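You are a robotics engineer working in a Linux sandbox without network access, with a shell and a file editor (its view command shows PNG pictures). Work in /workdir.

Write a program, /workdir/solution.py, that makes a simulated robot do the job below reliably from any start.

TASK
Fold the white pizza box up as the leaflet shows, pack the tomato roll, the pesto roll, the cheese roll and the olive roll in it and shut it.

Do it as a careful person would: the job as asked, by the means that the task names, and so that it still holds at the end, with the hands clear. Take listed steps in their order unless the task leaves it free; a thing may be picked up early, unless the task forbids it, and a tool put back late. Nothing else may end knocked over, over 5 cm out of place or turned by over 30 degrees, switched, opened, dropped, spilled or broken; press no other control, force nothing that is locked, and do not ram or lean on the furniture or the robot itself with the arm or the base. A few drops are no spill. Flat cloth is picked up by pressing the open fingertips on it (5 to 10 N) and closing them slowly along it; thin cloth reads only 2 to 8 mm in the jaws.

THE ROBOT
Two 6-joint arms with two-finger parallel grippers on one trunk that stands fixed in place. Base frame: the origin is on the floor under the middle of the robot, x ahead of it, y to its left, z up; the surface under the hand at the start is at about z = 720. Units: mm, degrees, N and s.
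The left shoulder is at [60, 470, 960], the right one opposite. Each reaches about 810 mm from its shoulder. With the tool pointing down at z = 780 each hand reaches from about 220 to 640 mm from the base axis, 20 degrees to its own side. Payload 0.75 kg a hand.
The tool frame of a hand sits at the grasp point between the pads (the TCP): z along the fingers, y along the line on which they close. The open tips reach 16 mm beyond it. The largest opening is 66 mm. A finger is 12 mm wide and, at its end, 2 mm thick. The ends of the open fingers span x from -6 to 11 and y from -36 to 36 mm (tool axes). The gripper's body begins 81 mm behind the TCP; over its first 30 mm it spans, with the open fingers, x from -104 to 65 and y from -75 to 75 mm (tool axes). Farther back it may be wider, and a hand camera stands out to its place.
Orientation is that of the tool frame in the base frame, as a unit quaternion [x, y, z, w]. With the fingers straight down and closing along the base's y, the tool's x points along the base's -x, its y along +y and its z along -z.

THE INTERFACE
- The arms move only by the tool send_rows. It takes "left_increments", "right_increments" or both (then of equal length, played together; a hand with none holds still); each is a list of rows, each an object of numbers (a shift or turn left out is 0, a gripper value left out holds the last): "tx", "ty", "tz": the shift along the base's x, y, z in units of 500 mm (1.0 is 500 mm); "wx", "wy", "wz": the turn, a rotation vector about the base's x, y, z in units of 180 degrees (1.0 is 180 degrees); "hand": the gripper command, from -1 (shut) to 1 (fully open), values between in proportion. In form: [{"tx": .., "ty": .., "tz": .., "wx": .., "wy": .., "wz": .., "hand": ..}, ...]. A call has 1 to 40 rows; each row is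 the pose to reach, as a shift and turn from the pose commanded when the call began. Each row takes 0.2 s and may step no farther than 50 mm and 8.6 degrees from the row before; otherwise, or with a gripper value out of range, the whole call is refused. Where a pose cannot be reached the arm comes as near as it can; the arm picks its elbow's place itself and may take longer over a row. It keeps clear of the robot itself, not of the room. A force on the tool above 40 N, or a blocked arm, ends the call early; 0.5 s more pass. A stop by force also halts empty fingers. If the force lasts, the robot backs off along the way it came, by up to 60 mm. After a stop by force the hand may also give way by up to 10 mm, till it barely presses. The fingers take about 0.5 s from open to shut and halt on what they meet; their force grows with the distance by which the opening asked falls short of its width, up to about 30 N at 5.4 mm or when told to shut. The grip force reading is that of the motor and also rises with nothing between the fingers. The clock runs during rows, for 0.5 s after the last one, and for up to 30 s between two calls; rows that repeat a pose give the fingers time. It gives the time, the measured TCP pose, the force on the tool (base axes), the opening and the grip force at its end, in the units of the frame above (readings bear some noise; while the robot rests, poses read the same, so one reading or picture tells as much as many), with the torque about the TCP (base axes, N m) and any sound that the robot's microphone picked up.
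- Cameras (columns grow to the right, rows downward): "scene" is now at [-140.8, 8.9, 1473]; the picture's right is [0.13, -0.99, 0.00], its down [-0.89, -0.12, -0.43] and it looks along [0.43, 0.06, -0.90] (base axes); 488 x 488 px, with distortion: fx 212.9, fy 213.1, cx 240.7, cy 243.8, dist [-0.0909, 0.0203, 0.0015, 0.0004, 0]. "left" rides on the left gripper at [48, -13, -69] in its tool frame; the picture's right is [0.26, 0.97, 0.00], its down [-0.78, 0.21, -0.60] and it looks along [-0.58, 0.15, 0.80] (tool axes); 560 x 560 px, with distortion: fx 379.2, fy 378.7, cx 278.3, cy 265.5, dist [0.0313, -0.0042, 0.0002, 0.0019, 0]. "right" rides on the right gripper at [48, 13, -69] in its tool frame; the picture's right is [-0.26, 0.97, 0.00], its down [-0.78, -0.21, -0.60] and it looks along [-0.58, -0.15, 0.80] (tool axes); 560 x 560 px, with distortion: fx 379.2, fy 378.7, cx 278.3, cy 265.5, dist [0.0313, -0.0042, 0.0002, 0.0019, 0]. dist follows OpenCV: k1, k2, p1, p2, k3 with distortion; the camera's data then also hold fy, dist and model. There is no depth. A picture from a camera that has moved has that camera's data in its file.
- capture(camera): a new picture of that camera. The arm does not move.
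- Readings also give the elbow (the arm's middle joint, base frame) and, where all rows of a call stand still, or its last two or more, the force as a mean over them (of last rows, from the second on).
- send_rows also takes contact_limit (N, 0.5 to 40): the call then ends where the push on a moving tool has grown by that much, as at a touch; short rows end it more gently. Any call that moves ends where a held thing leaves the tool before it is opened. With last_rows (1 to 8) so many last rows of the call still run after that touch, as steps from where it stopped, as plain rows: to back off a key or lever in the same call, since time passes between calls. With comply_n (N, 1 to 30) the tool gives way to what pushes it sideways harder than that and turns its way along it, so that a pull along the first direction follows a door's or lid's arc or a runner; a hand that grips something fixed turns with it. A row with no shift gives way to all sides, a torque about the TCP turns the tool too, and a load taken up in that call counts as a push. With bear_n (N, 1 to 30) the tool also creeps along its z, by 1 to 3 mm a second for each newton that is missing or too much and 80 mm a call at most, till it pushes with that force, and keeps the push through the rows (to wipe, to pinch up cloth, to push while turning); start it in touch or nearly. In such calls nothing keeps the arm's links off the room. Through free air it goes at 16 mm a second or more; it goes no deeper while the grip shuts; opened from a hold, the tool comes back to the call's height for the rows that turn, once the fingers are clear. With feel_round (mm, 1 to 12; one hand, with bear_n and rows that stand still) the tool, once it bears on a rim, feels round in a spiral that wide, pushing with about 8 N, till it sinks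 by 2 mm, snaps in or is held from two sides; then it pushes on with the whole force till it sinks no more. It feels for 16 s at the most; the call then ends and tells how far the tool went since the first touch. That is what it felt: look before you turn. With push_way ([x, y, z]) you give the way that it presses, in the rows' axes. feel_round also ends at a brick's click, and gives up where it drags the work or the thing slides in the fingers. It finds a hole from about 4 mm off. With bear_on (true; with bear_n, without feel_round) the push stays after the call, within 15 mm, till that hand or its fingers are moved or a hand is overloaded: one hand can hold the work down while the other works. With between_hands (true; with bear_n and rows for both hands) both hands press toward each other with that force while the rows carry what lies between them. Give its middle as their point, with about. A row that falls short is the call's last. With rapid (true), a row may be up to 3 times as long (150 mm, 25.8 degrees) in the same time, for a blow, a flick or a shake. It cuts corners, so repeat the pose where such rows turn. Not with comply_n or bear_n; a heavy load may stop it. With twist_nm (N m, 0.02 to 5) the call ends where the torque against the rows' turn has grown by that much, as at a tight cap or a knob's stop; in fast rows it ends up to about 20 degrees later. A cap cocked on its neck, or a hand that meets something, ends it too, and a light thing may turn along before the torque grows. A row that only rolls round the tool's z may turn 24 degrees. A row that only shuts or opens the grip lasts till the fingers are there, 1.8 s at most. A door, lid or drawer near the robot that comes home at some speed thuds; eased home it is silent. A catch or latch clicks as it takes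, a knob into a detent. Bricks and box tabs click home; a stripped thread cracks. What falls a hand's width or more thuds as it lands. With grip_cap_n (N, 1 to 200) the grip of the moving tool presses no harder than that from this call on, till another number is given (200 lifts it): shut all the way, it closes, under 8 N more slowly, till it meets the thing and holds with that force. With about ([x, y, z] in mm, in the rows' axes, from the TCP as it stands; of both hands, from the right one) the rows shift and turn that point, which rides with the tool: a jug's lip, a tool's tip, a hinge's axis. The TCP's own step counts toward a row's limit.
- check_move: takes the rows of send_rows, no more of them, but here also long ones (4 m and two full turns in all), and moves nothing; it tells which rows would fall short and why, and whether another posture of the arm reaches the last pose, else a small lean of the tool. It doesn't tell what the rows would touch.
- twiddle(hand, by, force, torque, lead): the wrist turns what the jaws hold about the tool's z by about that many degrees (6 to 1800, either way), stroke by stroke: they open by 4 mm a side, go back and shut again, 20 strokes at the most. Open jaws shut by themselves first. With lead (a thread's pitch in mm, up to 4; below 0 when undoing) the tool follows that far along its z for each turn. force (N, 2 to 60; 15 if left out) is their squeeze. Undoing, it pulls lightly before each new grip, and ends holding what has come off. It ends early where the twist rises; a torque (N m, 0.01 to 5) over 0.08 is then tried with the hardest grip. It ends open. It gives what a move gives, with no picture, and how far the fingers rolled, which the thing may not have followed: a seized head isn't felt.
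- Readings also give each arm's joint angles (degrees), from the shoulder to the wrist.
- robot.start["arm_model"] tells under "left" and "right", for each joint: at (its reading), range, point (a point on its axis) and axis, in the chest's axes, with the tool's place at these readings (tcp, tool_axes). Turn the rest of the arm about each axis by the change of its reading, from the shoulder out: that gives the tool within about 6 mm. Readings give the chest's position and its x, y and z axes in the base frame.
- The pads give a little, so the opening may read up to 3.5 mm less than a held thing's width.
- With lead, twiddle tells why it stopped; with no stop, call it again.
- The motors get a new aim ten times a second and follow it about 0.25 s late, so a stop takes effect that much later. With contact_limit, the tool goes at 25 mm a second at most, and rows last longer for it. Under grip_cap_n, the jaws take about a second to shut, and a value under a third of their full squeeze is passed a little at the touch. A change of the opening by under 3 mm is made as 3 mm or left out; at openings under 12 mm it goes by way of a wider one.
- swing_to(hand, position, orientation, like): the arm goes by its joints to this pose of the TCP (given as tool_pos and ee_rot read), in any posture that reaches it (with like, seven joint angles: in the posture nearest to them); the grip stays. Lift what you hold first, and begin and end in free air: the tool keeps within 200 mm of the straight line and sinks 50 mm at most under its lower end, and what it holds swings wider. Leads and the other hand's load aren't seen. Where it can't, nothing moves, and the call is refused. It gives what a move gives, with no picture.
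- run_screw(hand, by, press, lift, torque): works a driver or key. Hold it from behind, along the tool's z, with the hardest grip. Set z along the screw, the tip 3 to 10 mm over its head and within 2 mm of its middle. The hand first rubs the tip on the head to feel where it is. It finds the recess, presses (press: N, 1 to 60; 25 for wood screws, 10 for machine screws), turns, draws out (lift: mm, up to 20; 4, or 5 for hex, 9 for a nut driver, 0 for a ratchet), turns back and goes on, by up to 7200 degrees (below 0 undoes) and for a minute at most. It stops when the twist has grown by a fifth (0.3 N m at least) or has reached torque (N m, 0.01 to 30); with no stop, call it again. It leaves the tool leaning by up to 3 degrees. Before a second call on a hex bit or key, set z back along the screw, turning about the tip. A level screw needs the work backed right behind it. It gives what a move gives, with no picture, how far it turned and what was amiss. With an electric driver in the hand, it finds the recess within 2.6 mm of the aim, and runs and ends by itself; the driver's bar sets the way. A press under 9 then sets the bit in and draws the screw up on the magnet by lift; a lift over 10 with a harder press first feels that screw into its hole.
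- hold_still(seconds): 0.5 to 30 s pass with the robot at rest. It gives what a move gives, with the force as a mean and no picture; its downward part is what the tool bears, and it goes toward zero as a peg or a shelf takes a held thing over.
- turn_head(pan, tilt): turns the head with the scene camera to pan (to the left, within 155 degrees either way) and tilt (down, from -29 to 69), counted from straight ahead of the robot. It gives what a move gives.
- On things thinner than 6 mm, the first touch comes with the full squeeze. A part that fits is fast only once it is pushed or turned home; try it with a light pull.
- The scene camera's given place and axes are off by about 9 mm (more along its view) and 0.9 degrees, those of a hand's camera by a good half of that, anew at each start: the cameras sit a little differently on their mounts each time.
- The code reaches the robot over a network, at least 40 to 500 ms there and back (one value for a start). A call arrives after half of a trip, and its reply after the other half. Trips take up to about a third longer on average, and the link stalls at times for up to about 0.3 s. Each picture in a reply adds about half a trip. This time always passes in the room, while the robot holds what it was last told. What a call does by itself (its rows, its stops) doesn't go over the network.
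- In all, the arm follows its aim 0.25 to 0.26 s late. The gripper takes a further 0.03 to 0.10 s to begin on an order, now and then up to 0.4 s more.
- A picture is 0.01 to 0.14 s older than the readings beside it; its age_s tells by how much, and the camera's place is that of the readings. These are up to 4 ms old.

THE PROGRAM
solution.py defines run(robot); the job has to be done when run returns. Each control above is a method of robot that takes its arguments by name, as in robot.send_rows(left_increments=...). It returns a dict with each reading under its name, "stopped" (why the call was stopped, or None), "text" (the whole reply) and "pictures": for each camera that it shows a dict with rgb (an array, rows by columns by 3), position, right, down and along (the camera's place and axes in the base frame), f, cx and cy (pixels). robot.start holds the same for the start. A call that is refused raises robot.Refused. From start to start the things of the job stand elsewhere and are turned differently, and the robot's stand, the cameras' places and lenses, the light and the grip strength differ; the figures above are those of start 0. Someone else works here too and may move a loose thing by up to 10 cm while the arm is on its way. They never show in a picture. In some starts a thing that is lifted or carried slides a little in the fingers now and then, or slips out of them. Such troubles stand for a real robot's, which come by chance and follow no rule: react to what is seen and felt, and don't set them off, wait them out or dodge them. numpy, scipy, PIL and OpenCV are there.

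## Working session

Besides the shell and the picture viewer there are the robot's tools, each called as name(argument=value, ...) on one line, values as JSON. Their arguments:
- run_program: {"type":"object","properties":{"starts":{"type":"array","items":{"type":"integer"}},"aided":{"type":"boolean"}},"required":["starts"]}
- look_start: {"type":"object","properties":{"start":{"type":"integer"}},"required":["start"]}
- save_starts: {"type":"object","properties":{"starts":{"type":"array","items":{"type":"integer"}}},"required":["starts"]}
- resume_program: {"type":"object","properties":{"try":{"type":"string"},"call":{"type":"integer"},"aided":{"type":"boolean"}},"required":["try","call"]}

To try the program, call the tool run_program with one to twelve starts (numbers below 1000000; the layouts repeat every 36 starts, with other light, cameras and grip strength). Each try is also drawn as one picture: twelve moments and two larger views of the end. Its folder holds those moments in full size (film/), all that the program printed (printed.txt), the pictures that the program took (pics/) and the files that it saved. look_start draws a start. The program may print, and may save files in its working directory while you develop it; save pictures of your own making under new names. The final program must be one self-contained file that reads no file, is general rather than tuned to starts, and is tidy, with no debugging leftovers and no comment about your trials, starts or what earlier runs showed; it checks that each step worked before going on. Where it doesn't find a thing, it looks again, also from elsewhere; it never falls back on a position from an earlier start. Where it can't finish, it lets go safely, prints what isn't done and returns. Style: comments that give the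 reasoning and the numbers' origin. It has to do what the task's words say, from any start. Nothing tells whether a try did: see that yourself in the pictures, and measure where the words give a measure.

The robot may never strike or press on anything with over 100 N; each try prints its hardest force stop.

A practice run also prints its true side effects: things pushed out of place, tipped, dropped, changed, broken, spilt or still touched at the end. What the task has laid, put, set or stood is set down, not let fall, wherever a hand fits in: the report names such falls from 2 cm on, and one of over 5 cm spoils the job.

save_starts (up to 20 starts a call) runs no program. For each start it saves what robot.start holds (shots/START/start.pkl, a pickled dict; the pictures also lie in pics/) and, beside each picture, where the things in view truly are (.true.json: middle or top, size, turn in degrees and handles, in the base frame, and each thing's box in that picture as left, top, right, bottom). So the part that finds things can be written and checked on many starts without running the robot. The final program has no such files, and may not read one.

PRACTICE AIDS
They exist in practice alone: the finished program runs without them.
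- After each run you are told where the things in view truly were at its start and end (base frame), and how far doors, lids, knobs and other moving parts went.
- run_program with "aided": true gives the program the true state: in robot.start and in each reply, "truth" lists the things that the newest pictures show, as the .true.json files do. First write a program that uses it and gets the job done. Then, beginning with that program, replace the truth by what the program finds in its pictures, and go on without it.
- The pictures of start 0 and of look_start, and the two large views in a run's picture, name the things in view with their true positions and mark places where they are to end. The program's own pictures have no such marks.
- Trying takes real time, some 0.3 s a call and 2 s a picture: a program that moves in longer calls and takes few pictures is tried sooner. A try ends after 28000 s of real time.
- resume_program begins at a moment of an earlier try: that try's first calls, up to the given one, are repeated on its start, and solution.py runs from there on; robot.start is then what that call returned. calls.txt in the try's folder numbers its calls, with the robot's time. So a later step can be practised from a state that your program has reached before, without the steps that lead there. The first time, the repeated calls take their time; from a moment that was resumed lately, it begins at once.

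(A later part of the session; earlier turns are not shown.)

run_program(starts=[111,26,40,45], aided=true)

```text
start 111: the program ran to its end; ended at 1393 s after 685 calls; force stops 3, the hardest at 48 N; side effects: none; picture: runs/083_start111/film.png
truly, at the start (base frame, mm): white pizza box middle [356.0, 199.0, 721.0], turned -27.0 degrees; tomato roll middle [274.0, -241.0, 742.0], turned 101.0 degrees; white pizza box inside top [357.0, 200.0, 723.0], turned -27.0 degrees; pesto roll middle [292.0, -329.0, 742.0], turned -179.0 degrees; cheese roll middle [368.0, -223.0, 742.0], turned -99.0 degrees; olive roll middle [386.0, -311.0, 742.0], turned -19.0 degrees; white pizza box right front ear middle [412.0, 35.0, 721.0], turned to -0.0 degrees (shut 90.0, open 0.0); white pizza box wall top middle [288.0, 67.0, 721.0], turned to -0.0 degrees (shut 90.0, open 0.0); white pizza box inner wall middle [275.0, 42.0, 721.0], turned to -0.0 degrees (shut 90.0, open 0.0); serving board middle [330.0, -276.0, 726.0], turned 101.0 degrees; white pizza box front wall middle [301.0, 93.0, 721.0], turned to -0.0 degrees (shut 90.0, open 0.0); white pizza box right side middle [467.0, 142.0, 721.0], turned to 0.0 degrees (shut 90.0, open 0.0); teal gym shorts middle [659.0, -324.0, 754.0], its own corners (two of the hem, then the upper outer ends) [[613.0, -314.0, 721.0], [622.0, -443.0, 721.0], [726.0, -442.0, 725.0], [752.0, -294.0, 722.0]], the middle of its top edge [679.0, -400.0, 721.0], 18% lying open; white pizza box left side middle [245.0, 256.0, 721.0], turned to 0.0 degrees (shut 90.0, open 0.0); white pizza box right back ear middle [521.0, 248.0, 721.0], turned to 0.0 degrees (shut 90.0, open 0.0); white pizza box back wall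 middle [411.0, 305.0, 721.0], turned to -0.0 degrees (shut 90.0, open 0.0)
truly, at the end (base frame, mm): serving board middle [330.0, -276.0, 726.0], turned 101.0 degrees; teal gym shorts middle [659.0, -324.0, 754.0], its own corners (two of the hem, then the upper outer ends) [[613.0, -314.0, 721.0], [622.0, -443.0, 721.0], [726.0, -442.0, 725.0], [752.0, -294.0, 722.0]], the middle of its top edge [679.0, -400.0, 721.0], 18% lying open
truly, parts that move: white pizza box right front ear turns from 90 (shut) to 0 (open) degrees: -0 at the start, -36.4 to 155.9 on the way, 89.6 at the end; white pizza box wall top turns from 90 (shut) to 0 (open) degrees: -0 at the start, -0.1 to 97.4 on the way, 86.1 at the end; white pizza box inner wall turns from 90 (shut) to 0 (open) degrees: -0 at the start, -0.1 to 109 on the way, 93.1 at the end; white pizza box front wall turns from 90 (shut) to 0 (open) degrees: -0 at the start, -2.7 to 91.9 on the way, 89.5 at the end; white pizza box right side turns from 90 (shut) to 0 (open) degrees: 0 at the start, 0 to 150.3 on the way, 90.1 at the end; white pizza box left side turns from 90 (shut) to 0 (open) degrees: 0 at the start, 0 to 141.2 on the way, 89.5 at the end; white pizza box right back ear turns from 90 (shut) to 0 (open) degrees: 0 at the start, -36.9 to 154.4 on the way, 89.6 at the end; white pizza box back wall turns from 90 (shut) to 0 (open) degrees: -0 at the start, -0.6 to 90.5 on the way, 87.6 at the end
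5) 210lookl [-11  -4   0] NFE87/87; bend(F19 max158) 221lookl [-10  -5  -1] NBE89/88; bend(F31 max156) 240lookl [-10  -5  -1] FFE86/87; bend(F19 max154) 252lookl [-10  -5   0] FBE88/88;
== turn_in_ears ck254 t535 [429.0, 260.0] y-3 FS89 FFE87 FBE88 NS82 NFE87 NBE88
 nip(F32 max2) 270lookl [-11  -5   0] IW-1/0; carry_by_side(F22) 280lookl [-11  -5  -1]; nip(F33 max2) 296lookl [-11  -5   0] IW-1/-0; nip(F33 max5) 312lookl [-11  -4   0] IW4/5; carry_by_side(F15) 322lookl [-11  -5   0]; nip(F32 max32) 338lookl [-11  -5   0] IW10/12; carry_by_side(F17) 348lookl [-12  -5   0]; 363cal [ 0.9  0.2  0.1 -2.4  1.2  0.4] [424.3  82.9   0.3];
== start_inner_wall ck363 t724 [432.0, 82.0] y0 IW12 FS86 FFE87 NS83 NFE87 NBE88
  ! 376 ['roll_front', 'trace'] stopped in row 12 (right hand): the held thing left the tool []
 roll_front(F34)  ! 398 ['land', 'touch_down']  ['heard: click, click']
 seat_front(F33) 408lookl [-11  -4   0] FW88/89;
== lock_front ck408 t808 [430.0, 81.0] y0 FW89 WT90 IW89 FS90 FFE90 FBE87 NS89 NFE90 NBE88
 nip(F29 max7) 424lookl [-10  -5  -1] LF6/nan; nip(F31 max42) 440lookl [-11  -5   0] LF17/nan; 447lookl [-5 -5  1]; lift_lid(F29 max0) 457lookl [-5 -4  1] BW33/34 L2/nan LF16/nan;
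== raise_back ck457 t909 [429.0, 38.0] y0 FW90 WT89 IW91 BW34 FS90 FFE90 FBE90 NS89 NFE90 NBE90
 460lookl [-4 -3  1]; bend(F23 max155) 477lookl [-10  -4  -1] FWG90/nan; 480lookl [-6 -5  1]; bend(F27 max152) survey(F15) 504lookl [-14  -3   1] NWG90/88; 511lookl [-6 -4  1]; 513lookl [-11  -3   0] LF-13/-2 BW32/nan; bend(F26 max130) 524lookl [-14  -2  -1] LF62/76; 526lookl [-14  -2  -1] LF62/76 BW32/33; bend(F23 max130) 537lookl [-15  -2  -1] LF78/78;
== fold_lid_flaps ck541 t1112 [429.0, 14.0] y0 L-1 LF78 FWG88 NWG88
 survey 552lookr [0 2 1]; 555board [ 320. -276.   11.] [330.0, -276.0]; move_roll(F27) 570lookr [0 2 1]; 573board [ 340. -272.   11.] [330.0, -276.0]; move_roll(F27) 588lookr [0 2 1]; 591board [ 324. -275.   11.] [330.0, -276.0]; move_roll(F26) 606lookr [0 1 1]; 609board [ 330. -274.   11.] [330.0, -276.0]; move_roll(F28) survey 631lookr [1 2 1];
== pack ck632 t1278 [429.0, 14.0] y0 FW89 WT87 IW92 BW33 LF78 FS90 FBE90 NS89 NFE90 NBE90
 639lookl [-6 -4  0]; 643lookl [-12  -6   0] BW35/nan L-1/-1 LF80/78; close_lid(F20) 682lookl [-15   0  -1] L88/93 BW92/88 LF88/87;
== shut ck682 t1385 [427.0, 12.0] y0 WT86 IW93 BW88 L93 LF87 FBE90 NS90 NWG88 NBE90

== put_board_back ck682 t1385 [427.0, 12.0] y0 WT86 IW93 BW88 L93 LF87 FBE90 NS90 NWG88 NBE90
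END [427.0, 12.0] y0

start 26: the program ran to its end; ended at 132 s after 82 calls; force stops 0; side effects: roll olive broken; roll board was pushed out of place; picture: runs/083_start26/film.png
truly, at the start (base frame, mm): white pizza box middle [510.0, 374.0, 721.0], turned 34.0 degrees; tomato roll middle [505.0, -56.0, 742.0], turned -108.0 degrees; white pizza box inside top [509.0, 375.0, 723.0], turned 34.0 degrees; pesto roll middle [532.0, 29.0, 742.0], turned -28.0 degrees; cheese roll middle [413.0, -27.0, 742.0], turned 52.0 degrees; olive roll middle [441.0, 59.0, 742.0], turned 132.0 degrees; white pizza box left side middle [406.0, 305.0, 721.0], turned to 0.0 degrees (shut 90.0, open 0.0); white pizza box left back ear middle [340.0, 404.0, 721.0], turned to 0.0 degrees (shut 90.0, open 0.0); serving board middle [473.0, 1.0, 726.0], turned -108.0 degrees; white pizza box left front ear middle [472.0, 205.0, 721.0], turned to -0.0 degrees (shut 90.0, open 0.0); white pizza box back wall middle [444.0, 474.0, 721.0], turned to -0.0 degrees (shut 90.0, open 0.0); white pizza box front wall middle [576.0, 274.0, 721.0], turned to -0.0 degrees (shut 90.0, open 0.0); white pizza box wall top middle [592.0, 250.0, 721.0], turned to -0.0 degrees (shut 90.0, open 0.0); white pizza box left lid wing middle [283.0, 509.0, 721.0], turned to 0.0 degrees (shut 90.0, open 0.0); white pizza box inner wall middle [608.0, 226.0, 721.0], turned to -0.0 degrees (shut 90.0, open 0.0); white pizza box lid middle [380.0, 569.0, 721.0], turned to 0.0 degrees (shut 90.0, open 0.0)
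truly, at the end (base frame, mm): white pizza box middle [510.0, 374.0, 721.0], turned 34.0 degrees; tomato roll middle [409.0, -360.0, 742.0], turned -129.0 degrees; white pizza box inside top [509.0, 375.0, 723.0], turned 34.0 degrees; pesto roll middle [450.0, -266.0, 742.0], turned -47.0 degrees; cheese roll middle [305.0, -286.0, 742.0], turned 24.0 degrees; olive roll middle [387.0, -253.0, 740.0], turned 110.0 degrees; serving board middle [384.0, -274.0, 726.0], turned -127.0 degrees; white pizza box left back ear middle [340.0, 404.0, 721.0], turned to 0.0 degrees (shut 90.0, open 0.0); white pizza box left lid wing middle [283.0, 509.0, 721.0], turned to 0.0 degrees (shut 90.0, open 0.0); white pizza box back wall middle [444.0, 474.0, 721.0], turned to -0.0 degrees (shut 90.0, open 0.0); white pizza box lid middle [380.0, 569.0, 721.0], turned to 0.0 degrees (shut 90.0, open 0.0); white pizza box left side middle [406.0, 305.0, 721.0], turned to 0.0 degrees (shut 90.0, open 0.0); white pizza box lid flap middle [319.0, 661.0, 721.0], turned to 0.0 degrees (shut 90.0, open 0.0); white pizza box right lid wing middle [474.0, 635.0, 721.0], turned to 0.0 degrees (shut 90.0, open 0.0); white pizza box right back ear middle [548.0, 542.0, 721.0], turned to 0.0 degrees (shut 90.0, open 0.0); white pizza box right side middle [614.0, 443.0, 721.0], turned to 0.0 degrees (shut 90.0, open 0.0)
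truly, parts that move: white pizza box left side turns from 90 (shut) to 0 (open) degrees: 0 at the start, 0 to 0 on the way, 0 at the end; white pizza box left back ear turns from 90 (shut) to 0 (open) degrees: 0 at the start, 0 to 0 on the way, 0 at the end; white pizza box left front ear turns from 90 (shut) to 0 (open) degrees: -0 at the start, -0 to -0 on the way, -0 at the end; white pizza box back wall turns from 90 (shut) to 0 (open) degrees: -0 at the start, -0 to -0 on the way, -0 at the end; white pizza box front wall turns from 90 (shut) to 0 (open) degrees: -0 at the start, -0 to -0 on the way, -0 at the end; white pizza box wall top turns from 90 (shut) to 0 (open) degrees: -0 at the start, -0 to -0 on the way, -0 at the end; white pizza box left lid wing turns from 90 (shut) to 0 (open) degrees: 0 at the start, 0 to 0 on the way, 0 at the end; white pizza box inner wall turns from 90 (shut) to 0 (open) degrees: -0 at the start, -0 to -0 on the way, -0 at the end
 survey 17cal [-0.   0.3 -0.6 -2.4  2.4 -0.6] [505.3 381.9  33.7]; 30cal [ 0.7  0.2 -0.9 -0.4 -0.1  2.8] [505.2 379.6  34.2]; edge 286.0;
== get_ready ck32 t61 [510.0, 374.0] y34 
 34board [470.   8. -17.] [473.0, 1.0]; 36board [470.   8. -17.] [473.0, 1.0]; 47board [ 478. -187.  -42.] [443.0, -181.0]; 58board [ 382. -258.  -38.] [372.0, -259.0]; 62board [ 383. -258.  -38.] [372.0, -259.0]; 73board [ 390. -265.  -34.] [377.0, -264.0];
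FAILED 82 GiveUp('the board does not slide') ['make_room:1368', 'slide_board:1209'] [510.0, 374.0] y34

start 40: the program ran to its end; ended at 1234 s after 577 calls; force stops 4, the hardest at 44 N; side effects: roll board was pushed out of place; picture: runs/083_start40/film.png
truly, at the start (base frame, mm): white pizza box middle [400.0, 264.0, 721.0], turned -30.0 degrees; tomato roll middle [390.0, -106.0, 742.0], turned 158.0 degrees; white pizza box inside top [401.0, 266.0, 723.0], turned -30.0 degrees; pesto roll middle [474.0, -139.0, 742.0], turned -122.0 degrees; cheese roll middle [426.0, -17.0, 742.0], turned -42.0 degrees; olive roll middle [510.0, -50.0, 742.0], turned 38.0 degrees; white pizza box back wall middle [459.0, 368.0, 721.0], turned to -0.0 degrees (shut 90.0, open 0.0); white pizza box left back ear middle [351.0, 430.0, 721.0], turned to 0.0 degrees (shut 90.0, open 0.0); white pizza box left side middle [292.0, 326.0, 721.0], turned to 0.0 degrees (shut 90.0, open 0.0); white pizza box right back ear middle [567.0, 306.0, 721.0], turned to 0.0 degrees (shut 90.0, open 0.0); white pizza box right side middle [508.0, 203.0, 721.0], turned to 0.0 degrees (shut 90.0, open 0.0); white pizza box lid middle [516.0, 468.0, 721.0], turned to 0.0 degrees (shut 90.0, open 0.0); white pizza box front wall middle [341.0, 160.0, 721.0], turned to -0.0 degrees (shut 90.0, open 0.0); white pizza box left lid wing middle [418.0, 528.0, 721.0], turned to 0.0 degrees (shut 90.0, open 0.0); white pizza box wall top middle [326.0, 135.0, 721.0], turned to -0.0 degrees (shut 90.0, open 0.0); white pizza box left front ear middle [232.0, 222.0, 721.0], turned to -0.0 degrees (shut 90.0, open 0.0)
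truly, at the end (base frame, mm): white pizza box middle [412.0, 11.0, 721.0], turned 0.0 degrees; tomato roll middle [338.0, -314.0, 742.0], turned 159.0 degrees; white pizza box inside top [412.0, 13.0, 723.0], turned 0.0 degrees; pesto roll middle [422.0, -346.0, 742.0], turned -121.0 degrees; cheese roll middle [373.0, -224.0, 742.0], turned -41.0 degrees; olive roll middle [457.0, -256.0, 742.0], turned 38.0 degrees; white pizza box lid flap middle [411.0, 285.0, 873.0], turned to 76.2 degrees (shut 90.0, open 0.0); white pizza box wall top middle [412.0, -80.0, 773.0], turned to 79.6 degrees (shut 90.0, open 0.0); white pizza box front wall middle [412.0, -83.0, 747.0], turned to 89.5 degrees (shut 90.0, open 0.0); white pizza box inner wall middle [412.0, -76.0, 749.0], turned to 99.5 degrees (shut 90.0, open 0.0); serving board middle [398.0, -285.0, 726.0], turned 159.0 degrees; white pizza box right side middle [511.0, 11.0, 747.0], turned to 89.1 degrees (shut 90.0, open 0.0); white pizza box left lid wing middle [316.0, 211.0, 821.0], turned to 88.8 degrees (shut 90.0, open 0.0); white pizza box lid middle [411.0, 220.0, 802.0], turned to -0.7 degrees (shut 90.0, open 0.0); teal gym shorts middle [709.0, -124.0, 754.0], its own corners (two of the hem, then the upper outer ends) [[663.0, -114.0, 721.0], [672.0, -243.0, 721.0], [776.0, -242.0, 725.0], [802.0, -94.0, 722.0]], the middle of its top edge [729.0, -200.0, 721.0], 18% lying open; white pizza box left side middle [312.0, 11.0, 747.0], turned to 88.8 degrees (shut 90.0, open 0.0)
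truly, parts that move: white pizza box back wall turns from 90 (shut) to 0 (open) degrees: -0 at the start, -0.5 to 37.7 on the way, 35.6 at the end; white pizza box left back ear turns from 90 (shut) to 0 (open) degrees: 0 at the start, -9.8 to 158.2 on the way, 89.6 at the end; white pizza box left side turns from 90 (shut) to 0 (open) degrees: 0 at the start, 0 to 141.2 on the way, 88.8 at the end; white pizza box right back ear turns from 90 (shut) to 0 (open) degrees: 0 at the start, -42.6 to 155.5 on the way, 89.6 at the end; white pizza box right side turns from 90 (shut) to 0 (open) degrees: 0 at the start, 0 to 151.9 on the way, 89.1 at the end; white pizza box lid turns from 90 (shut) to 0 (open) degrees: 0 at the start, -14.8 to 11.6 on the way, -0.7 at the end; white pizza box front wall turns from 90 (shut) to 0 (open) degrees: -0 at the start, -2.6 to 90.5 on the way, 89.5 at the end; white pizza box left lid wing turns from 90 (shut) to 0 (open) degrees: 0 at the start, -3.6 to 148.7 on the way, 88.8 at the end
sed  []
 nip(F35 max18) 162lookl [0 5 1] NS16/18; carry_by_side(F26) 172lookl [1 5 0];  ! 183 ['fold', 'sweep'] stopped in row 29 (left hand): the force on the tool passed  []
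 sweep(F25 max141) 189lookl [0 5 0] NS83/83 NFE4/-1 NBE-0/-1;
== raise_sides ck191 t382 [423.0, 222.0] y-1 FS86 FFE-20 FBE-20 NS83 NFE-1 NBE-1
 carry_by_side(F22) 201lookl [0 5 0]; 208lookr [-2  0  0]; 217lookl [-1  2  1]; bend(F23 max154) 227lookl [-1  5  1] NFE87/88; bend(F22 max158) 238lookl [-1  5  0] NBE88/88; 249lookl [ 1  5 -1]; bend(F19 max150) 259lookl [-1  6  0] FFE88/88; bend(F18 max156) 271lookl [-2  6  0] FBE88/88;
== turn_in_ears ck273 t578 [403.0, 248.0] y2 FS89 FFE88 FBE88 NS82 NFE88 NBE88
 carry_by_side(F20) 283lookl [-1  5  0]; nip(F35 max27) 299lookl [0 4 0] IW7/9; nip(F35 max40) 315lookl [ 5  5 -1] IW15/18; carry_by_side(F17) 327lookl [1 5 0]; 342cal [ 0.6  0.   0.1 -1.2 -0.3 -3.2] [417.3  75.8   0.6];
== start_inner_wall ck342 t700 [418.0, 74.0] y0 IW18 FS86 FFE88 NS83 NFE88 NBE88
  ! 355 ['lock_front', 'roll_front'] stopped in row 3 (right hand): the held thing left the tool; []
 roll_front(F32)  ! 377 ['land', 'touch_down']  ['heard: click, click']
 seat_front(F30) 384lookl [2 4 0] FW89/90;
== lock_front ck384 t780 [415.0, 74.0] y0 FW90 WT82 IW97 FS89 FFE90 FBE88 NS89 NFE90 NBE88
  ! 397 ['fold', 'nip'] stopped in row 2 (left hand): the force on the tool passed i []
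 nip(F35 max36) 400lookl [0 4 0] LF16/nan; 407lookl [11  5  1]; lift_lid(F25 max0) 417lookl [9 5 1] BW33/34 L1/nan LF16/nan;
== raise_back ck417 t855 [423.0, 38.0] y0 FW90 WT82 IW98 BW34 FS89 FFE90 FBE90 NS89 NFE90 NBE90
 420lookl [10  4  1]; bend(F21 max154) 436lookl [2 7 0] FWG89/nan; 439lookl [1 4 0]; 447lookl [11  5  1]; survey(F9) 460lookl [-1  7  0] NWG-5/0; 464lookr [6 1 1]; 471lookl [10  8  1]; bend(F20 max145) 482lookl [5 3 0] NWG64/86; 486lookl [10  7  0]; bend(F21 max146) 498lookl [-1  6  0] NWG57/87; 502lookl [11  6  1]; 504lookl [6 5 1] NWG63/87; 508lookl [11  8  0]; bend(F19 max147) 520lookl [-1  5  0] NWG56/88; 524lookl [11  7  1]; 526lookl [6 4 0] NWG63/88; 530lookl [11  7  0]; bend(F20 max149) 542lookl [-4  6  0] NWG93/89; 545lookl [10  5  1]; 547lookl [2 7 0] LF-12/-5 BW34/nan; bend(F24 max130) 558lookl [-4  7  0] LF79/76;
== fold_lid_flaps ck562 t1212 [412.0, 11.0] y0 BW36 L-1 LF76 FWG87 NWG89
 564lookr [5 1 1]; 567board [788. 114.  12.] [398.0, -285.0];
FAILED 577 GiveUp('only 0 of the rolls are in the box') ['pack:1628'] [412.0, 11.0] y0 FW90 WT80 IW100 L-1 LF76 FS89 NS89 NWG89

start 45: the program ran to its end; ended at 113 s after 68 calls; force stops 0; side effects: none; picture: runs/083_start45/film.png
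truly, at the start (base frame, mm): white pizza box middle [447.0, 220.0, 721.0], turned -1.0 degrees; tomato roll middle [313.0, -130.0, 742.0], turned 95.0 degrees; white pizza box inside top [447.0, 221.0, 723.0], turned -1.0 degrees; pesto roll middle [321.0, -219.0, 742.0], turned 175.0 degrees; cheese roll middle [409.0, -121.0, 742.0], turned -105.0 degrees; olive roll middle [417.0, -211.0, 742.0], turned -25.0 degrees; serving board middle [365.0, -170.0, 726.0], turned 95.0 degrees; white pizza box left front ear middle [321.0, 101.0, 721.0], turned to -0.0 degrees (shut 90.0, open 0.0); white pizza box left side middle [323.0, 221.0, 721.0], turned to 0.0 degrees (shut 90.0, open 0.0); white pizza box front wall middle [445.0, 100.0, 721.0], turned to -0.0 degrees (shut 90.0, open 0.0); white pizza box wall top middle [445.0, 71.0, 721.0], turned to -0.0 degrees (shut 90.0, open 0.0); white pizza box inner wall middle [445.0, 43.0, 721.0], turned to -0.0 degrees (shut 90.0, open 0.0); white pizza box left back ear middle [324.0, 341.0, 721.0], turned to 0.0 degrees (shut 90.0, open 0.0); white pizza box back wall middle [449.0, 339.0, 721.0], turned to -0.0 degrees (shut 90.0, open 0.0); white pizza box right front ear middle [570.0, 98.0, 721.0], turned to -0.0 degrees (shut 90.0, open 0.0); white pizza box right side middle [572.0, 218.0, 721.0], turned to 0.0 degrees (shut 90.0, open 0.0)
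truly, at the end (base frame, mm): white pizza box middle [447.0, 220.0, 721.0], turned -1.0 degrees; tomato roll middle [313.0, -130.0, 742.0], turned 95.0 degrees; white pizza box inside top [447.0, 221.0, 723.0], turned -1.0 degrees; pesto roll middle [321.0, -219.0, 742.0], turned 175.0 degrees; cheese roll middle [409.0, -121.0, 742.0], turned -105.0 degrees; white pizza box left front ear middle [321.0, 101.0, 721.0], turned to -0.0 degrees (shut 90.0, open 0.0); white pizza box left side middle [323.0, 221.0, 721.0], turned to 0.0 degrees (shut 90.0, open 0.0); white pizza box front wall middle [445.0, 100.0, 721.0], turned to -0.0 degrees (shut 90.0, open 0.0); white pizza box wall top middle [445.0, 71.0, 721.0], turned to -0.0 degrees (shut 90.0, open 0.0); white pizza box inner wall middle [445.0, 43.0, 721.0], turned to -0.0 degrees (shut 90.0, open 0.0); serving board middle [365.0, -170.0, 726.0], turned 95.0 degrees; white pizza box left back ear middle [324.0, 341.0, 721.0], turned to 0.0 degrees (shut 90.0, open 0.0); white pizza box right front ear middle [570.0, 98.0, 721.0], turned to -0.0 degrees (shut 90.0, open 0.0); white pizza box back wall middle [449.0, 339.0, 721.0], turned to -0.0 degrees (shut 90.0, open 0.0); white pizza box right side middle [572.0, 218.0, 721.0], turned to 0.0 degrees (shut 90.0, open 0.0); white pizza box right back ear middle [573.0, 337.0, 721.0], turned to 0.0 degrees (shut 90.0, open 0.0)
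truly, parts that move: white pizza box left front ear turns from 90 (shut) to 0 (open) degrees: -0 at the start, -0 to -0 on the way, -0 at the end; white pizza box left side turns from 90 (shut) to 0 (open) degrees: 0 at the start, 0 to 0 on the way, 0 at the end; white pizza box front wall turns from 90 (shut) to 0 (open) degrees: -0 at the start, -0 to -0 on the way, -0 at the end; white pizza box wall top turns from 90 (shut) to 0 (open) degrees: -0 at the start, -0 to -0 on the way, -0 at the end; white pizza box inner wall turns from 90 (shut) to 0 (open) degrees: -0 at the start, -0 to -0 on the way, -0 at the end; white pizza box left back ear turns from 90 (shut) to 0 (open) degrees: 0 at the start, 0 to 0 on the way, 0 at the end; white pizza box back wall turns from 90 (shut) to 0 (open) degrees: -0 at the start, -0 to -0 on the way, -0 at the end; white pizza box right front ear turns from 90 (shut) to 0 (open) degrees: -0 at the start, -0 to -0 on the way, -0 at the end
 survey 17cal [-0.   0.3 -0.2 -1.3  1.3 -6.1] [445.9 224.1  -0.8]; 34lookl [-2  4  0]; 51lookl [-1  4  0]; 68lookl [-1  4  0];
FAILED 68 GiveUp('the right camera does not show the box clearly') ['get_ready:1356', 'g:1766', 'calibrate:999'] [447.0, 220.0] y-1
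```

```bash
cd /workdir && wc -l src/*.py && cat src/a_arm.py
```

```text
  465 src/a_arm.py
  335 src/b_see.py
   55 src/c_food.py
  354 src/d_bench.py
  524 src/e_job.py
 1733 total
"""Fold the pizza box as its leaflet shows, pack the four rolls and shut the lid.

The flat blank is the yardstick: its outline calibrates both arms and their cameras. From then
on a hinged model of the box is fitted to the hand cameras' pictures before and after each fold.
The left hand does most of the folding while the right one holds the card, which slides at less
than a newton. Units are mm, degrees, N and s. A pose is (position, 3x3 axes) in the base frame.
"""
import re
from contextlib import suppress
from functools import cache
from itertools import islice, product

import cv2
import numpy as np
from scipy.ndimage import map_coordinates
from scipy.optimize import least_squares
from scipy.spatial.transform import Rotation


class GiveUp(Exception):
    """A step cannot be done."""


class Astray(Exception):
    """A thing is not where it was last seen, so the move has to be planned anew."""


# ---------------------------------------------------------------------------------- geometry

TABLE = 720.0
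UP = np.array([0, 0, 1.0])
DOWN = np.diag([-1.0, 1.0, -1.0])  # the tool's axes with the fingers down, closing along y
NO_PUSH = np.zeros(3)


def ray(angle):
    return np.array([np.cos(np.radians(angle)), np.sin(np.radians(angle))])


def rx(angle):
    c, s = ray(angle)
    return np.array([[1, 0, 0], [0, c, -s], [0, s, c]])


def ry(angle):
    c, s = ray(angle)
    return np.array([[c, 0, s], [0, 1, 0], [-s, 0, c]])


def rz(angle):
    c, s = ray(angle)
    return np.array([[c, -s, 0], [s, c, 0], [0, 0, 1]])


def turn(vector):
    return Rotation.from_rotvec(np.asarray(vector, float), degrees=True).as_matrix()


def rotvec(axes):
    return Rotation.from_matrix(axes).as_rotvec(degrees=True)


def bearing(vector):
    return np.degrees(np.arctan2(vector[1], vector[0]))


def place(spot, points):
    """Points of a thing that lies on the table at spot = (x, y, yaw), in the base frame."""
    return np.asarray(points, float) @ rz(spot[2]).T + [spot[0], spot[1], TABLE]


def moved(pose, shift):
    return pose[0] + shift, pose[1]


def line(start, end, mm, degrees):
    """Poses on the straight way after start, at most so far apart."""
    shift, spin = end[0] - start[0], rotvec(end[1] @ start[1].T)
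    n = int(max(np.linalg.norm(shift) / mm, np.linalg.norm(spin) / degrees) + 0.999) or 1
    return [(start[0] + shift * i / n, turn(spin * i / n) @ start[1]) for i in range(1, n + 1)]


def span(first, last, step):
    """Evenly spaced values after first, up to last."""
    return np.linspace(first, last, int(abs(last - first) / step) + 2)[1:]


# -------------------------------------------------------------------------------- kinematics

# From robot.start["arm_model"]: link lengths, and the upper arm's built-in kink. The right
# arm's turning joints count the other way round than the left one's.
SHOULDER = {'left': np.array([60, 470, 960.0]), 'right': np.array([60, -470, 960.0])}
SENSE = {'left': -1, 'right': 1}
UPPER_ARM, KINK, FOREARM, HAND = 305.94, 11.31, 300.0, 200.0
TIP = np.array([4.3, 0, 16.0])  # between the fingers' ends, in the tool's axes
WIDE = 66.0  # the largest opening

# Balls (x, y, z, radius in the tool's axes) round the gripper's body, camera and fingers.
BALLS = np.array([(0, 55, -96, 25), (0, -55, -96, 25), (0, 20, -96, 30), (0, -20, -96, 30),
                  (-80, 0, -100, 28), (-45, 0, -115, 28), (45, 0, -80, 25), (4, 30, 0, 10),
                  (4, -30, 0, 10), (4, 38, -35, 20), (4, -38, -35, 20), (4, 42, -65, 25),
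                  (4, -42, -65, 25), (0, 0, -140, 40), (0, 0, -200, 38)], float)
# Corners of the open fingers, which thicken toward the hand, and of the body behind them.
OPEN_HAND = np.array([[4.3 + x * (6 + 0.07 * d), y * (33 + 0.26 * d * outer), 16 - d]
                      for d, x, y, outer in product(range(0, 80, 8), (1, -1), (1, -1), (0, 1))]
                     + [[x, y, -81] for x, y in product((-30, 30), range(-75, 76, 25))] + [[-104, 0, -81], [65, 0, -60]])
PLATFORM_X, PLATFORM_Z = 185, 833  # the front upper edge of the plate that the arms stand on


def links(side, q):
    """The tool's pose, and each joint's axis and a point on it."""
    sense, shoulder = SENSE[side], SHOULDER[side]
    waist = rz(sense * q[0])
    elbow = shoulder + waist @ ry(q[1] + KINK) @ [0, 0, UPPER_ARM]
    forearm = waist @ ry(q[1] + q[2])
    wrist = elbow + forearm[:, 2] * FOREARM
    rolled = forearm @ rz(sense * q[3])
    tool = rolled @ ry(q[4]) @ rz(sense * q[5])
    axes = np.array([sense * UP, waist[:, 1], waist[:, 1], sense * forearm[:, 2], rolled[:, 1],
                     sense * tool[:, 2]])
    points = np.array([shoulder, shoulder, elbow, wrist, wrist, wrist])
    return wrist + tool[:, 2] * HAND, tool, axes, points


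def forward(side, q):
    return links(side, q)[:2]


def inverse(side, pose, near=None):
    """Joint angles for a pose, with the wrist nearest to near; None if it is too far away."""
    sense, wrist = SENSE[side], pose[0] - pose[1][:, 2] * HAND - SHOULDER[side]
    cosine = (wrist @ wrist - UPPER_ARM ** 2 - FOREARM ** 2) / (2 * UPPER_ARM * FOREARM)
    if abs(cosine) > 1:
        return None
    waist, bend = bearing(wrist), np.degrees(np.arccos(cosine))
    tilt = bearing([wrist[2], np.hypot(*wrist[:2])]) - bearing([UPPER_ARM, 0] + FOREARM * ray(bend))
    m = (rz(waist) @ ry(tilt + bend)).T @ pose[1]
    pitch = np.degrees(np.arccos(np.clip(m[2, 2], -1, 1)))
    ways = np.array([[sense * waist, tilt - KINK, bend + KINK, sense * bearing(k * m[:2, 2]),
                      k * pitch, sense * bearing([-k * m[2, 0], k * m[2, 1]])] for k in (1, -1)])
    if near is None:
        return ways[0]
    ways[:, 3::2] = near[3::2] + (ways[:, 3::2] - near[3::2] + 180) % 360 - 180
    return ways[abs(ways - near).sum(1).argmin()]


def jacobian(side, q):
    """Metres and radians of the tool for a radian of each joint."""
    position, _, axes, points = links(side, q)
    return np.vstack([np.cross(axes, position - points).T / 1000, axes.T])


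def gravity(side, q):
    """The links' weight as a torque at each joint, in N m."""
    _, tool, axes, points = links(side, q)
    shoulder, elbow, wrist = points[1:4]
    # Kilograms, centre, and how many joints carry it; the masses are fitted to the arm's sag.
    masses = [(0.95, shoulder + 0.68 * (elbow - shoulder), 2),
              (0.4, elbow + 0.35 * (wrist - elbow), 3), (0.35, elbow + 0.8 * (wrist - elbow), 4),
              (0.1, wrist + tool @ [0, 0, 45], 5), (0.65, wrist + tool @ [-8, 0, 115], 6)]
    torque = np.zeros(6)
    for mass, centre, n in masses:
        arm = (centre - points[:n]) / 1000
        torque[:n] += 9.81 * mass * (arm[:, 0] * axes[:n, 1] - arm[:, 1] * axes[:n, 0])
    return torque


def balls(side, q):
    """Centres and radii of the balls round the hand and the forearm."""
    position, tool, _, points = links(side, q)
    forearm = points[3] + np.outer([0.2, 0.4, 0.6, 0.8, 1], points[2] - points[3])
    return np.vstack([position + BALLS[:, :3] @ tool.T, forearm]), np.r_[BALLS[:, 3], [35] * 5]


def at(point, axes, opening=0.0):
    """The pose that puts the fingers' ends on a point.

    With an opening it is the end of the finger on the tool's +y side; below 0, the other one.
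    """
    return np.asarray(point, float) - axes @ (TIP + [0, opening / 2, 0]), axes


def leaning(point, heading, lean):
    """The pose in which both fingers, 12 mm wide, stand on a level face and point outward by lean."""
    return at(point + 6 * ray(lean)[1] * UP, rz(heading) @ ry(-lean) @ DOWN)


# -------------------------------------------------------------------------------------- arms

# How each joint falls short of its command, fitted to commands and readings: degrees per N m
# of the links' weight, degrees lost to friction (fixed, and per N m), and degrees per N m that
# the command has to lie beyond a contact to press on it.
SAG = np.array([0, 0.187, 0.131, 0.93, 0.69, 0])
FRICTION = np.array([0.2, 0.56, 0.42, 0.12, 0.2, 0.15])
LOAD_FRICTION = np.array([0, 0.08, 0.026, 0, 0, 0])
GIVE = np.array([0.3, 0.22, 0.25, 1.5, 1.5, 1.5])


class Arm:
    """One soft arm: where it truly is, and what to command so that it gets somewhere."""

    def __init__(self, side, reading):
        self.side, self.other = side, None
        self.errors = np.zeros(12)  # joint offsets; shift and turn of the camera on its mount
        self.friction = np.ones(6)  # this arm's friction, as a share of the usual
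        self.doubt = np.eye(12) * 0.25 ** 2  # covariance of the commanded pose and the friction
        self.opening, self.push = WIDE, NO_PUSH
        self.read(reading)
        self.halt()
        centre, axes = camera_of(reading['pictures'][side])
        position, tool = forward(side, self.q)
        self.mount = tool.T @ (centre - position), tool.T @ axes  # of its camera

    def read(self, reading):
        side = self.side
        q = np.delete(reading[side + '_joint angles'], 2)
        # The position is read more finely than the angles, so it polishes the first three.
        j = np.radians(1000) * jacobian(side, q)[:3, :3]
        miss = reading[side + '_tool_pos'] - forward(side, q)[0]
        q[:3] += np.linalg.solve(j.T @ j + np.eye(3), j.T @ miss)
        self.q, self.gap = q, reading[side + '_opening']

    def joints(self):
        return self.q + self.errors[:6]

    def pose(self):
        return forward(self.side, self.joints())

    def heading(self, point):
        return bearing(point - SHOULDER[self.side])

    def tip(self, sense=0):
        """The end of the finger on the tool's +y (1) or -y (-1) side, or the point between."""
        position, axes = self.pose()
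        return position + axes @ (TIP + [0, sense * self.gap / 2, 0])

    def above(self, pose, height):
        """A higher pose, from which shoulder and elbow both turn downward to reach this one.

        Friction then holds both back the same way, and the fingers land where they should.
        """
        q = inverse(self.side, pose)
        if q is None:
            return pose
        _, _, axes, points = links(self.side, q)
        way = np.cross(axes[1], 2 * points[3] - points[1] - points[2])
        return moved(pose, way * height / way[2])

    def halt(self):
        """After a stop the robot counts its rows from where the arm is."""
        self.commanded = forward(self.side, self.q - SAG * gravity(self.side, self.q))
        self.aim, self.goal, self.lead = self.q.copy(), self.pose(), np.zeros(6)
        self.doubt[:6] = self.doubt[:, :6] = 0
        self.doubt[:6, :6] = np.diag([6, 6, 6, 0.8, 0.8, 0.8]) ** 2

    def command(self, pose, push):
        """The pose to ask for, so that the tool comes to this one and presses with push."""
        q = inverse(self.side, pose, self.aim + self.errors[:6])
        if q is None:
            raise GiveUp(f'the {self.side} hand cannot reach {pose[0].round()}')
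        q = q - self.errors[:6]
        load = gravity(self.side, q)
        # Friction holds each joint back against the way that it last went.
        self.lead = np.clip(self.lead + (q - self.aim) / 0.06, -1, 1)
        self.aim = q
        if push[2] < -5:
            self.lead[1] = 1
        rub = self.lead * self.friction * (FRICTION + LOAD_FRICTION * abs(load))
        press = GIVE * (jacobian(self.side, q)[:3].T @ push)
        return forward(self.side, q - SAG * load + rub + press)

    def learn(self, before):
        """A Kalman step on the commanded pose and the friction, after a move through free air."""
        load, asked = gravity(self.side, self.q), inverse(self.side, self.commanded, self.q)
        sliding = (abs(self.lead) > 0.99) & ((self.q - before) * self.lead > 0.7)
        if asked is None or abs(self.q[4]) < 12 or not sliding.any():
            return
        j = jacobian(self.side, self.q)
        j = np.vstack([np.radians(1000) * j[:3], self.commanded[1].T @ j[3:]])
        rub = self.lead * (FRICTION + LOAD_FRICTION * abs(load))
        h = np.c_[np.linalg.inv(j), -np.diag(rub)][sliding]
        miss = (self.q - asked - SAG * load + rub * self.friction)[sliding]
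        noise = np.array([0.2, 0.2, 0.2, 0.5, 0.35, 0.5])[sliding]
        spread = h @ self.doubt @ h.T + np.diag(noise ** 2)
        if miss @ np.linalg.solve(spread, miss) > 40:  # so far off that it has met something
            return
        gain = self.doubt @ h.T @ np.linalg.inv(spread)
        step = gain @ miss
        self.doubt += np.diag(np.repeat([0.15, 0.02, 0.005, 0.005], 3) ** 2) - gain @ h @ self.doubt
        self.commanded = self.commanded[0] + step[:3], self.commanded[1] @ turn(step[3:6])
        self.friction = self.friction + step[6:]

    def apart(self, q):
        """The distance that the arm would keep from the other one."""
        mine, radii = balls(self.side, q)
        theirs, their_radii = balls(self.other.side, self.other.joints())
        return (np.linalg.norm(mine[:, None] - theirs, axis=2) - radii[:, None] - their_radii).min()

    def room(self, q):
        """The same, or that from the platform if it is less."""
        centres, radii = balls(self.side, q)
        plate = np.hypot(*np.maximum(centres[:, ::2] - [PLATFORM_X, PLATFORM_Z], 0).T) - radii - 16
        return min(self.apart(q), plate.min())

    def strain(self, poses):
        """How awkward a run of poses is; infinite where the arm cannot follow it."""
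        q, worst = None, 0
        for pose in poses:
            q = inverse(self.side, pose, q)
            # A few degrees inside the joints' ranges, and short of a stretched elbow.
            if q is None or q[1] > 66 or q[2] < 32 or q[4] > 121 or q[4] < -100:
                return np.inf
            room, rolls = self.room(q), abs(q[3::2])
            if room < 0 or rolls.max() > 168:
                return np.inf
            worst = max(worst, 2 * max(0, 25 - room) + max(0, 50 - q[2]) + max(0, 30 - abs(q[4]))
                        + np.maximum(rolls - 90, 0).sum() / 5)
        return worst

    def choose(self, options, poses_of, cost=lambda option: 0):
        """The way of doing a move that is least awkward and costs least."""
        options = list(options)
        marks = [self.strain(poses_of(option)) + cost(option) for option in options]
        if min(marks) == np.inf:
            raise GiveUp(f'the {self.side} hand cannot reach {poses_of(options[0])[0][0].round()}')
        return options[int(np.argmin(marks))]


class Rig:
    """Both arms. A waypoint is (pose, opening, push)."""

    def __init__(self, robot):
        self.robot, self.clicks = robot, 0
        self.left, self.right = self.arms = Arm('left', robot.start), Arm('right', robot.start)
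        self.left.other, self.right.other = self.right, self.left

    def take_in(self, reply):
        for arm in self.arms:
            arm.read(reply)
        self.clicks += sum(heard.count('click') for heard in re.findall('heard:.*', reply['text']))

    def send(self, paths, **options):
        """Play {arm: waypoints}; gives the reply and, if cut short, the waypoint it was at."""
        orders = {arm: [(arm.command(pose, push), opening) for pose, opening, push in path]
                  for arm, path in paths.items()}
        last = {arm: arm.commanded for arm in paths}
        rows, waypoint_of_row = {arm: [] for arm in paths}, []
        for i in range(len(next(iter(paths.values())))):
            # A row may step 50 mm and 8.6 degrees.
            n = max(len(line(last[arm], orders[arm][i][0], 48, 8.3)) for arm in paths)
            waypoint_of_row += [i] * n
            for arm in paths:
                (position, axes), opening = orders[arm][i]
                shift, spin = position - last[arm][0], rotvec(axes @ last[arm][1].T)
                rows[arm] += [(last[arm][0] + shift * k / n, turn(spin * k / n) @ last[arm][1], opening)
                              for k in range(1, n + 1)]
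                last[arm] = position, axes
        done = 0
        while done < len(waypoint_of_row):
            steps = {arm: np.array([[*(position - arm.commanded[0]) / 500,
                                     *rotvec(axes @ arm.commanded[1].T) / 180, 2 * opening / WIDE - 1]
                                    for position, axes, opening in rows[arm][done:done + 40]])
                     for arm in paths}
            # A call ends before its turn comes near half a circle, where the rotation vector jumps.
            n = min(np.r_[np.linalg.norm(s[:, 3:6], axis=1) > 0.94, True].argmax() for s in steps.values())
            keys = ('tx', 'ty', 'tz', 'wx', 'wy', 'wz', 'hand')
            reply = self.robot.send_rows(**options, **{
                arm.side + '_increments': [dict(zip(keys, row)) for row in steps[arm][:n].tolist()]
                for arm in paths})
            for arm in paths:
                arm.commanded = rows[arm][done + n - 1][:2]
            self.take_in(reply)
            if reply['stopped'] or 'approached as far' in reply['text']:
                for arm in self.arms if reply['stopped'] else paths:
                    arm.halt()
                row = re.search(r'row (\d+)', reply['stopped'] or '')
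                return reply, waypoint_of_row[done + min(n, int(row[1]) if row else n) - 1]
            done += n
        return reply, None

    def play(self, paths, free=False, carrying=False, **options):
        """Follow {arm: waypoints}; free says that the way leads through free air."""
        n = max(map(len, paths.values()))
        paths = {arm: path + path[-1:] * (n - len(path)) for arm, path in paths.items()}
        before = {arm: arm.q.copy() for arm in paths}
        # A stop also takes the push off the other hand, which then has to press again.
        holding = {arm: (arm.goal, arm.opening, arm.push) for arm in self.arms
                   if arm not in paths and arm.push.any()}
        for _ in range(12):
            for arm, path in paths.items():
                arm.goal, arm.opening, arm.push = path[-1]
            reply, reached = self.send(paths, **options)
            if reached is None:
                break
            free = False
            if carrying or 'held thing left' not in (reply['stopped'] or ''):
                for arm in paths:
                    arm.push = NO_PUSH
                if holding:
                    self.play({arm: [waypoint] * 2 for arm, waypoint in holding.items()})
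                break
            # Card that gives way between the fingers counts as lost too; the fold goes on.
            paths = {arm: path[reached:] for arm, path in paths.items()}
            n = len(next(iter(paths.values())))
            paths.update({arm: [waypoint] * n for arm, waypoint in holding.items()})
        if free:
            for arm in paths:
                arm.learn(before[arm])
        return reply

    def go(self, arm, *poses, opening=None, push=NO_PUSH, mm=15, degrees=7, rest=0, **options):
        """Straight lines through the poses, in rows of so many mm, then rest rows at the end."""
        opening, path = arm.opening if opening is None else opening, []
        for start, end in zip((arm.goal,) + poses, poses):
            path += [(pose, opening, np.array(push, float)) for pose in line(start, end, mm, degrees)]
        return self.play({arm: path + path[-1:] * rest}, **options)

    def trace(self, arm, waypoints, mm=6, degrees=5):
        """Straight lines through the waypoints, with the opening changing evenly on the way."""
        path, start, gap = [], arm.goal, arm.opening
        for end, opening, push in waypoints:
            poses = line(start, end, mm, degrees)
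            gaps = np.linspace(gap, opening, len(poses) + 1)[1:]
            path += [(pose, g, push) for pose, g in zip(poses, gaps)]
            start, gap = end, opening
        return self.play({arm: path})

    def grip(self, arm, opening, cap=200, rest=2, **options):
        return self.go(arm, arm.goal, opening=opening, rest=rest, grip_cap_n=cap, **options)

    def wait(self, seconds):
        self.take_in(self.robot.hold_still(seconds=seconds))

    def route(self, arm, pose, obstacles):
        """Joint angles along the lowest way to a pose that keeps clear of the obstacles' points."""
        def clearance(q):
            centres, radii = balls(arm.side, q)
            apart = np.linalg.norm(centres[:, None] - obstacles, axis=2).min(1)
            return min((np.minimum(apart, centres[:, 2] - TABLE) - radii).min(), arm.room(q))

        first, final = arm.aim + arm.errors[:6], inverse(arm.side, pose)
        if final is None:
            raise GiveUp(f'the {arm.side} hand cannot reach {pose[0].round()}')
        wanted, best = min(20, clearance(first), clearance(final)) - 3, (-np.inf, None)
        for up_first, up_last in ((0, 0), (0, 80), (80, 0), (80, 80), (0, 160), (160, 0), (160, 160)):
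            stops = [first, inverse(arm.side, moved(arm.goal, up_first * UP), first),
                     inverse(arm.side, moved(pose, up_last * UP), final), final]
            if any(q is None for q in stops):
                continue
            way = np.vstack([np.linspace(a, b, int(abs(b - a).max() / 1.5) + 2)[1:]
                             for a, b in zip(stops, stops[1:])])
            best = max(best, (min(map(clearance, way[::2])), way), key=lambda b: b[0])
            if best[0] >= wanted:
                break
        if best[1] is None:
            raise GiveUp(f'the {arm.side} arm is stretched too far')
        return best[1]

    def travel(self, arm, pose, obstacles, opening):
        path, last = [], arm.goal
        for q in self.route(arm, pose, obstacles):
            if len(line(last, forward(arm.side, q), 28, 6)) > 1:
                last = forward(arm.side, q)
                path.append((last, opening, NO_PUSH))
        return self.play({arm: path + [(pose, opening, NO_PUSH)] * 2}, free=True, grip_cap_n=200)
```

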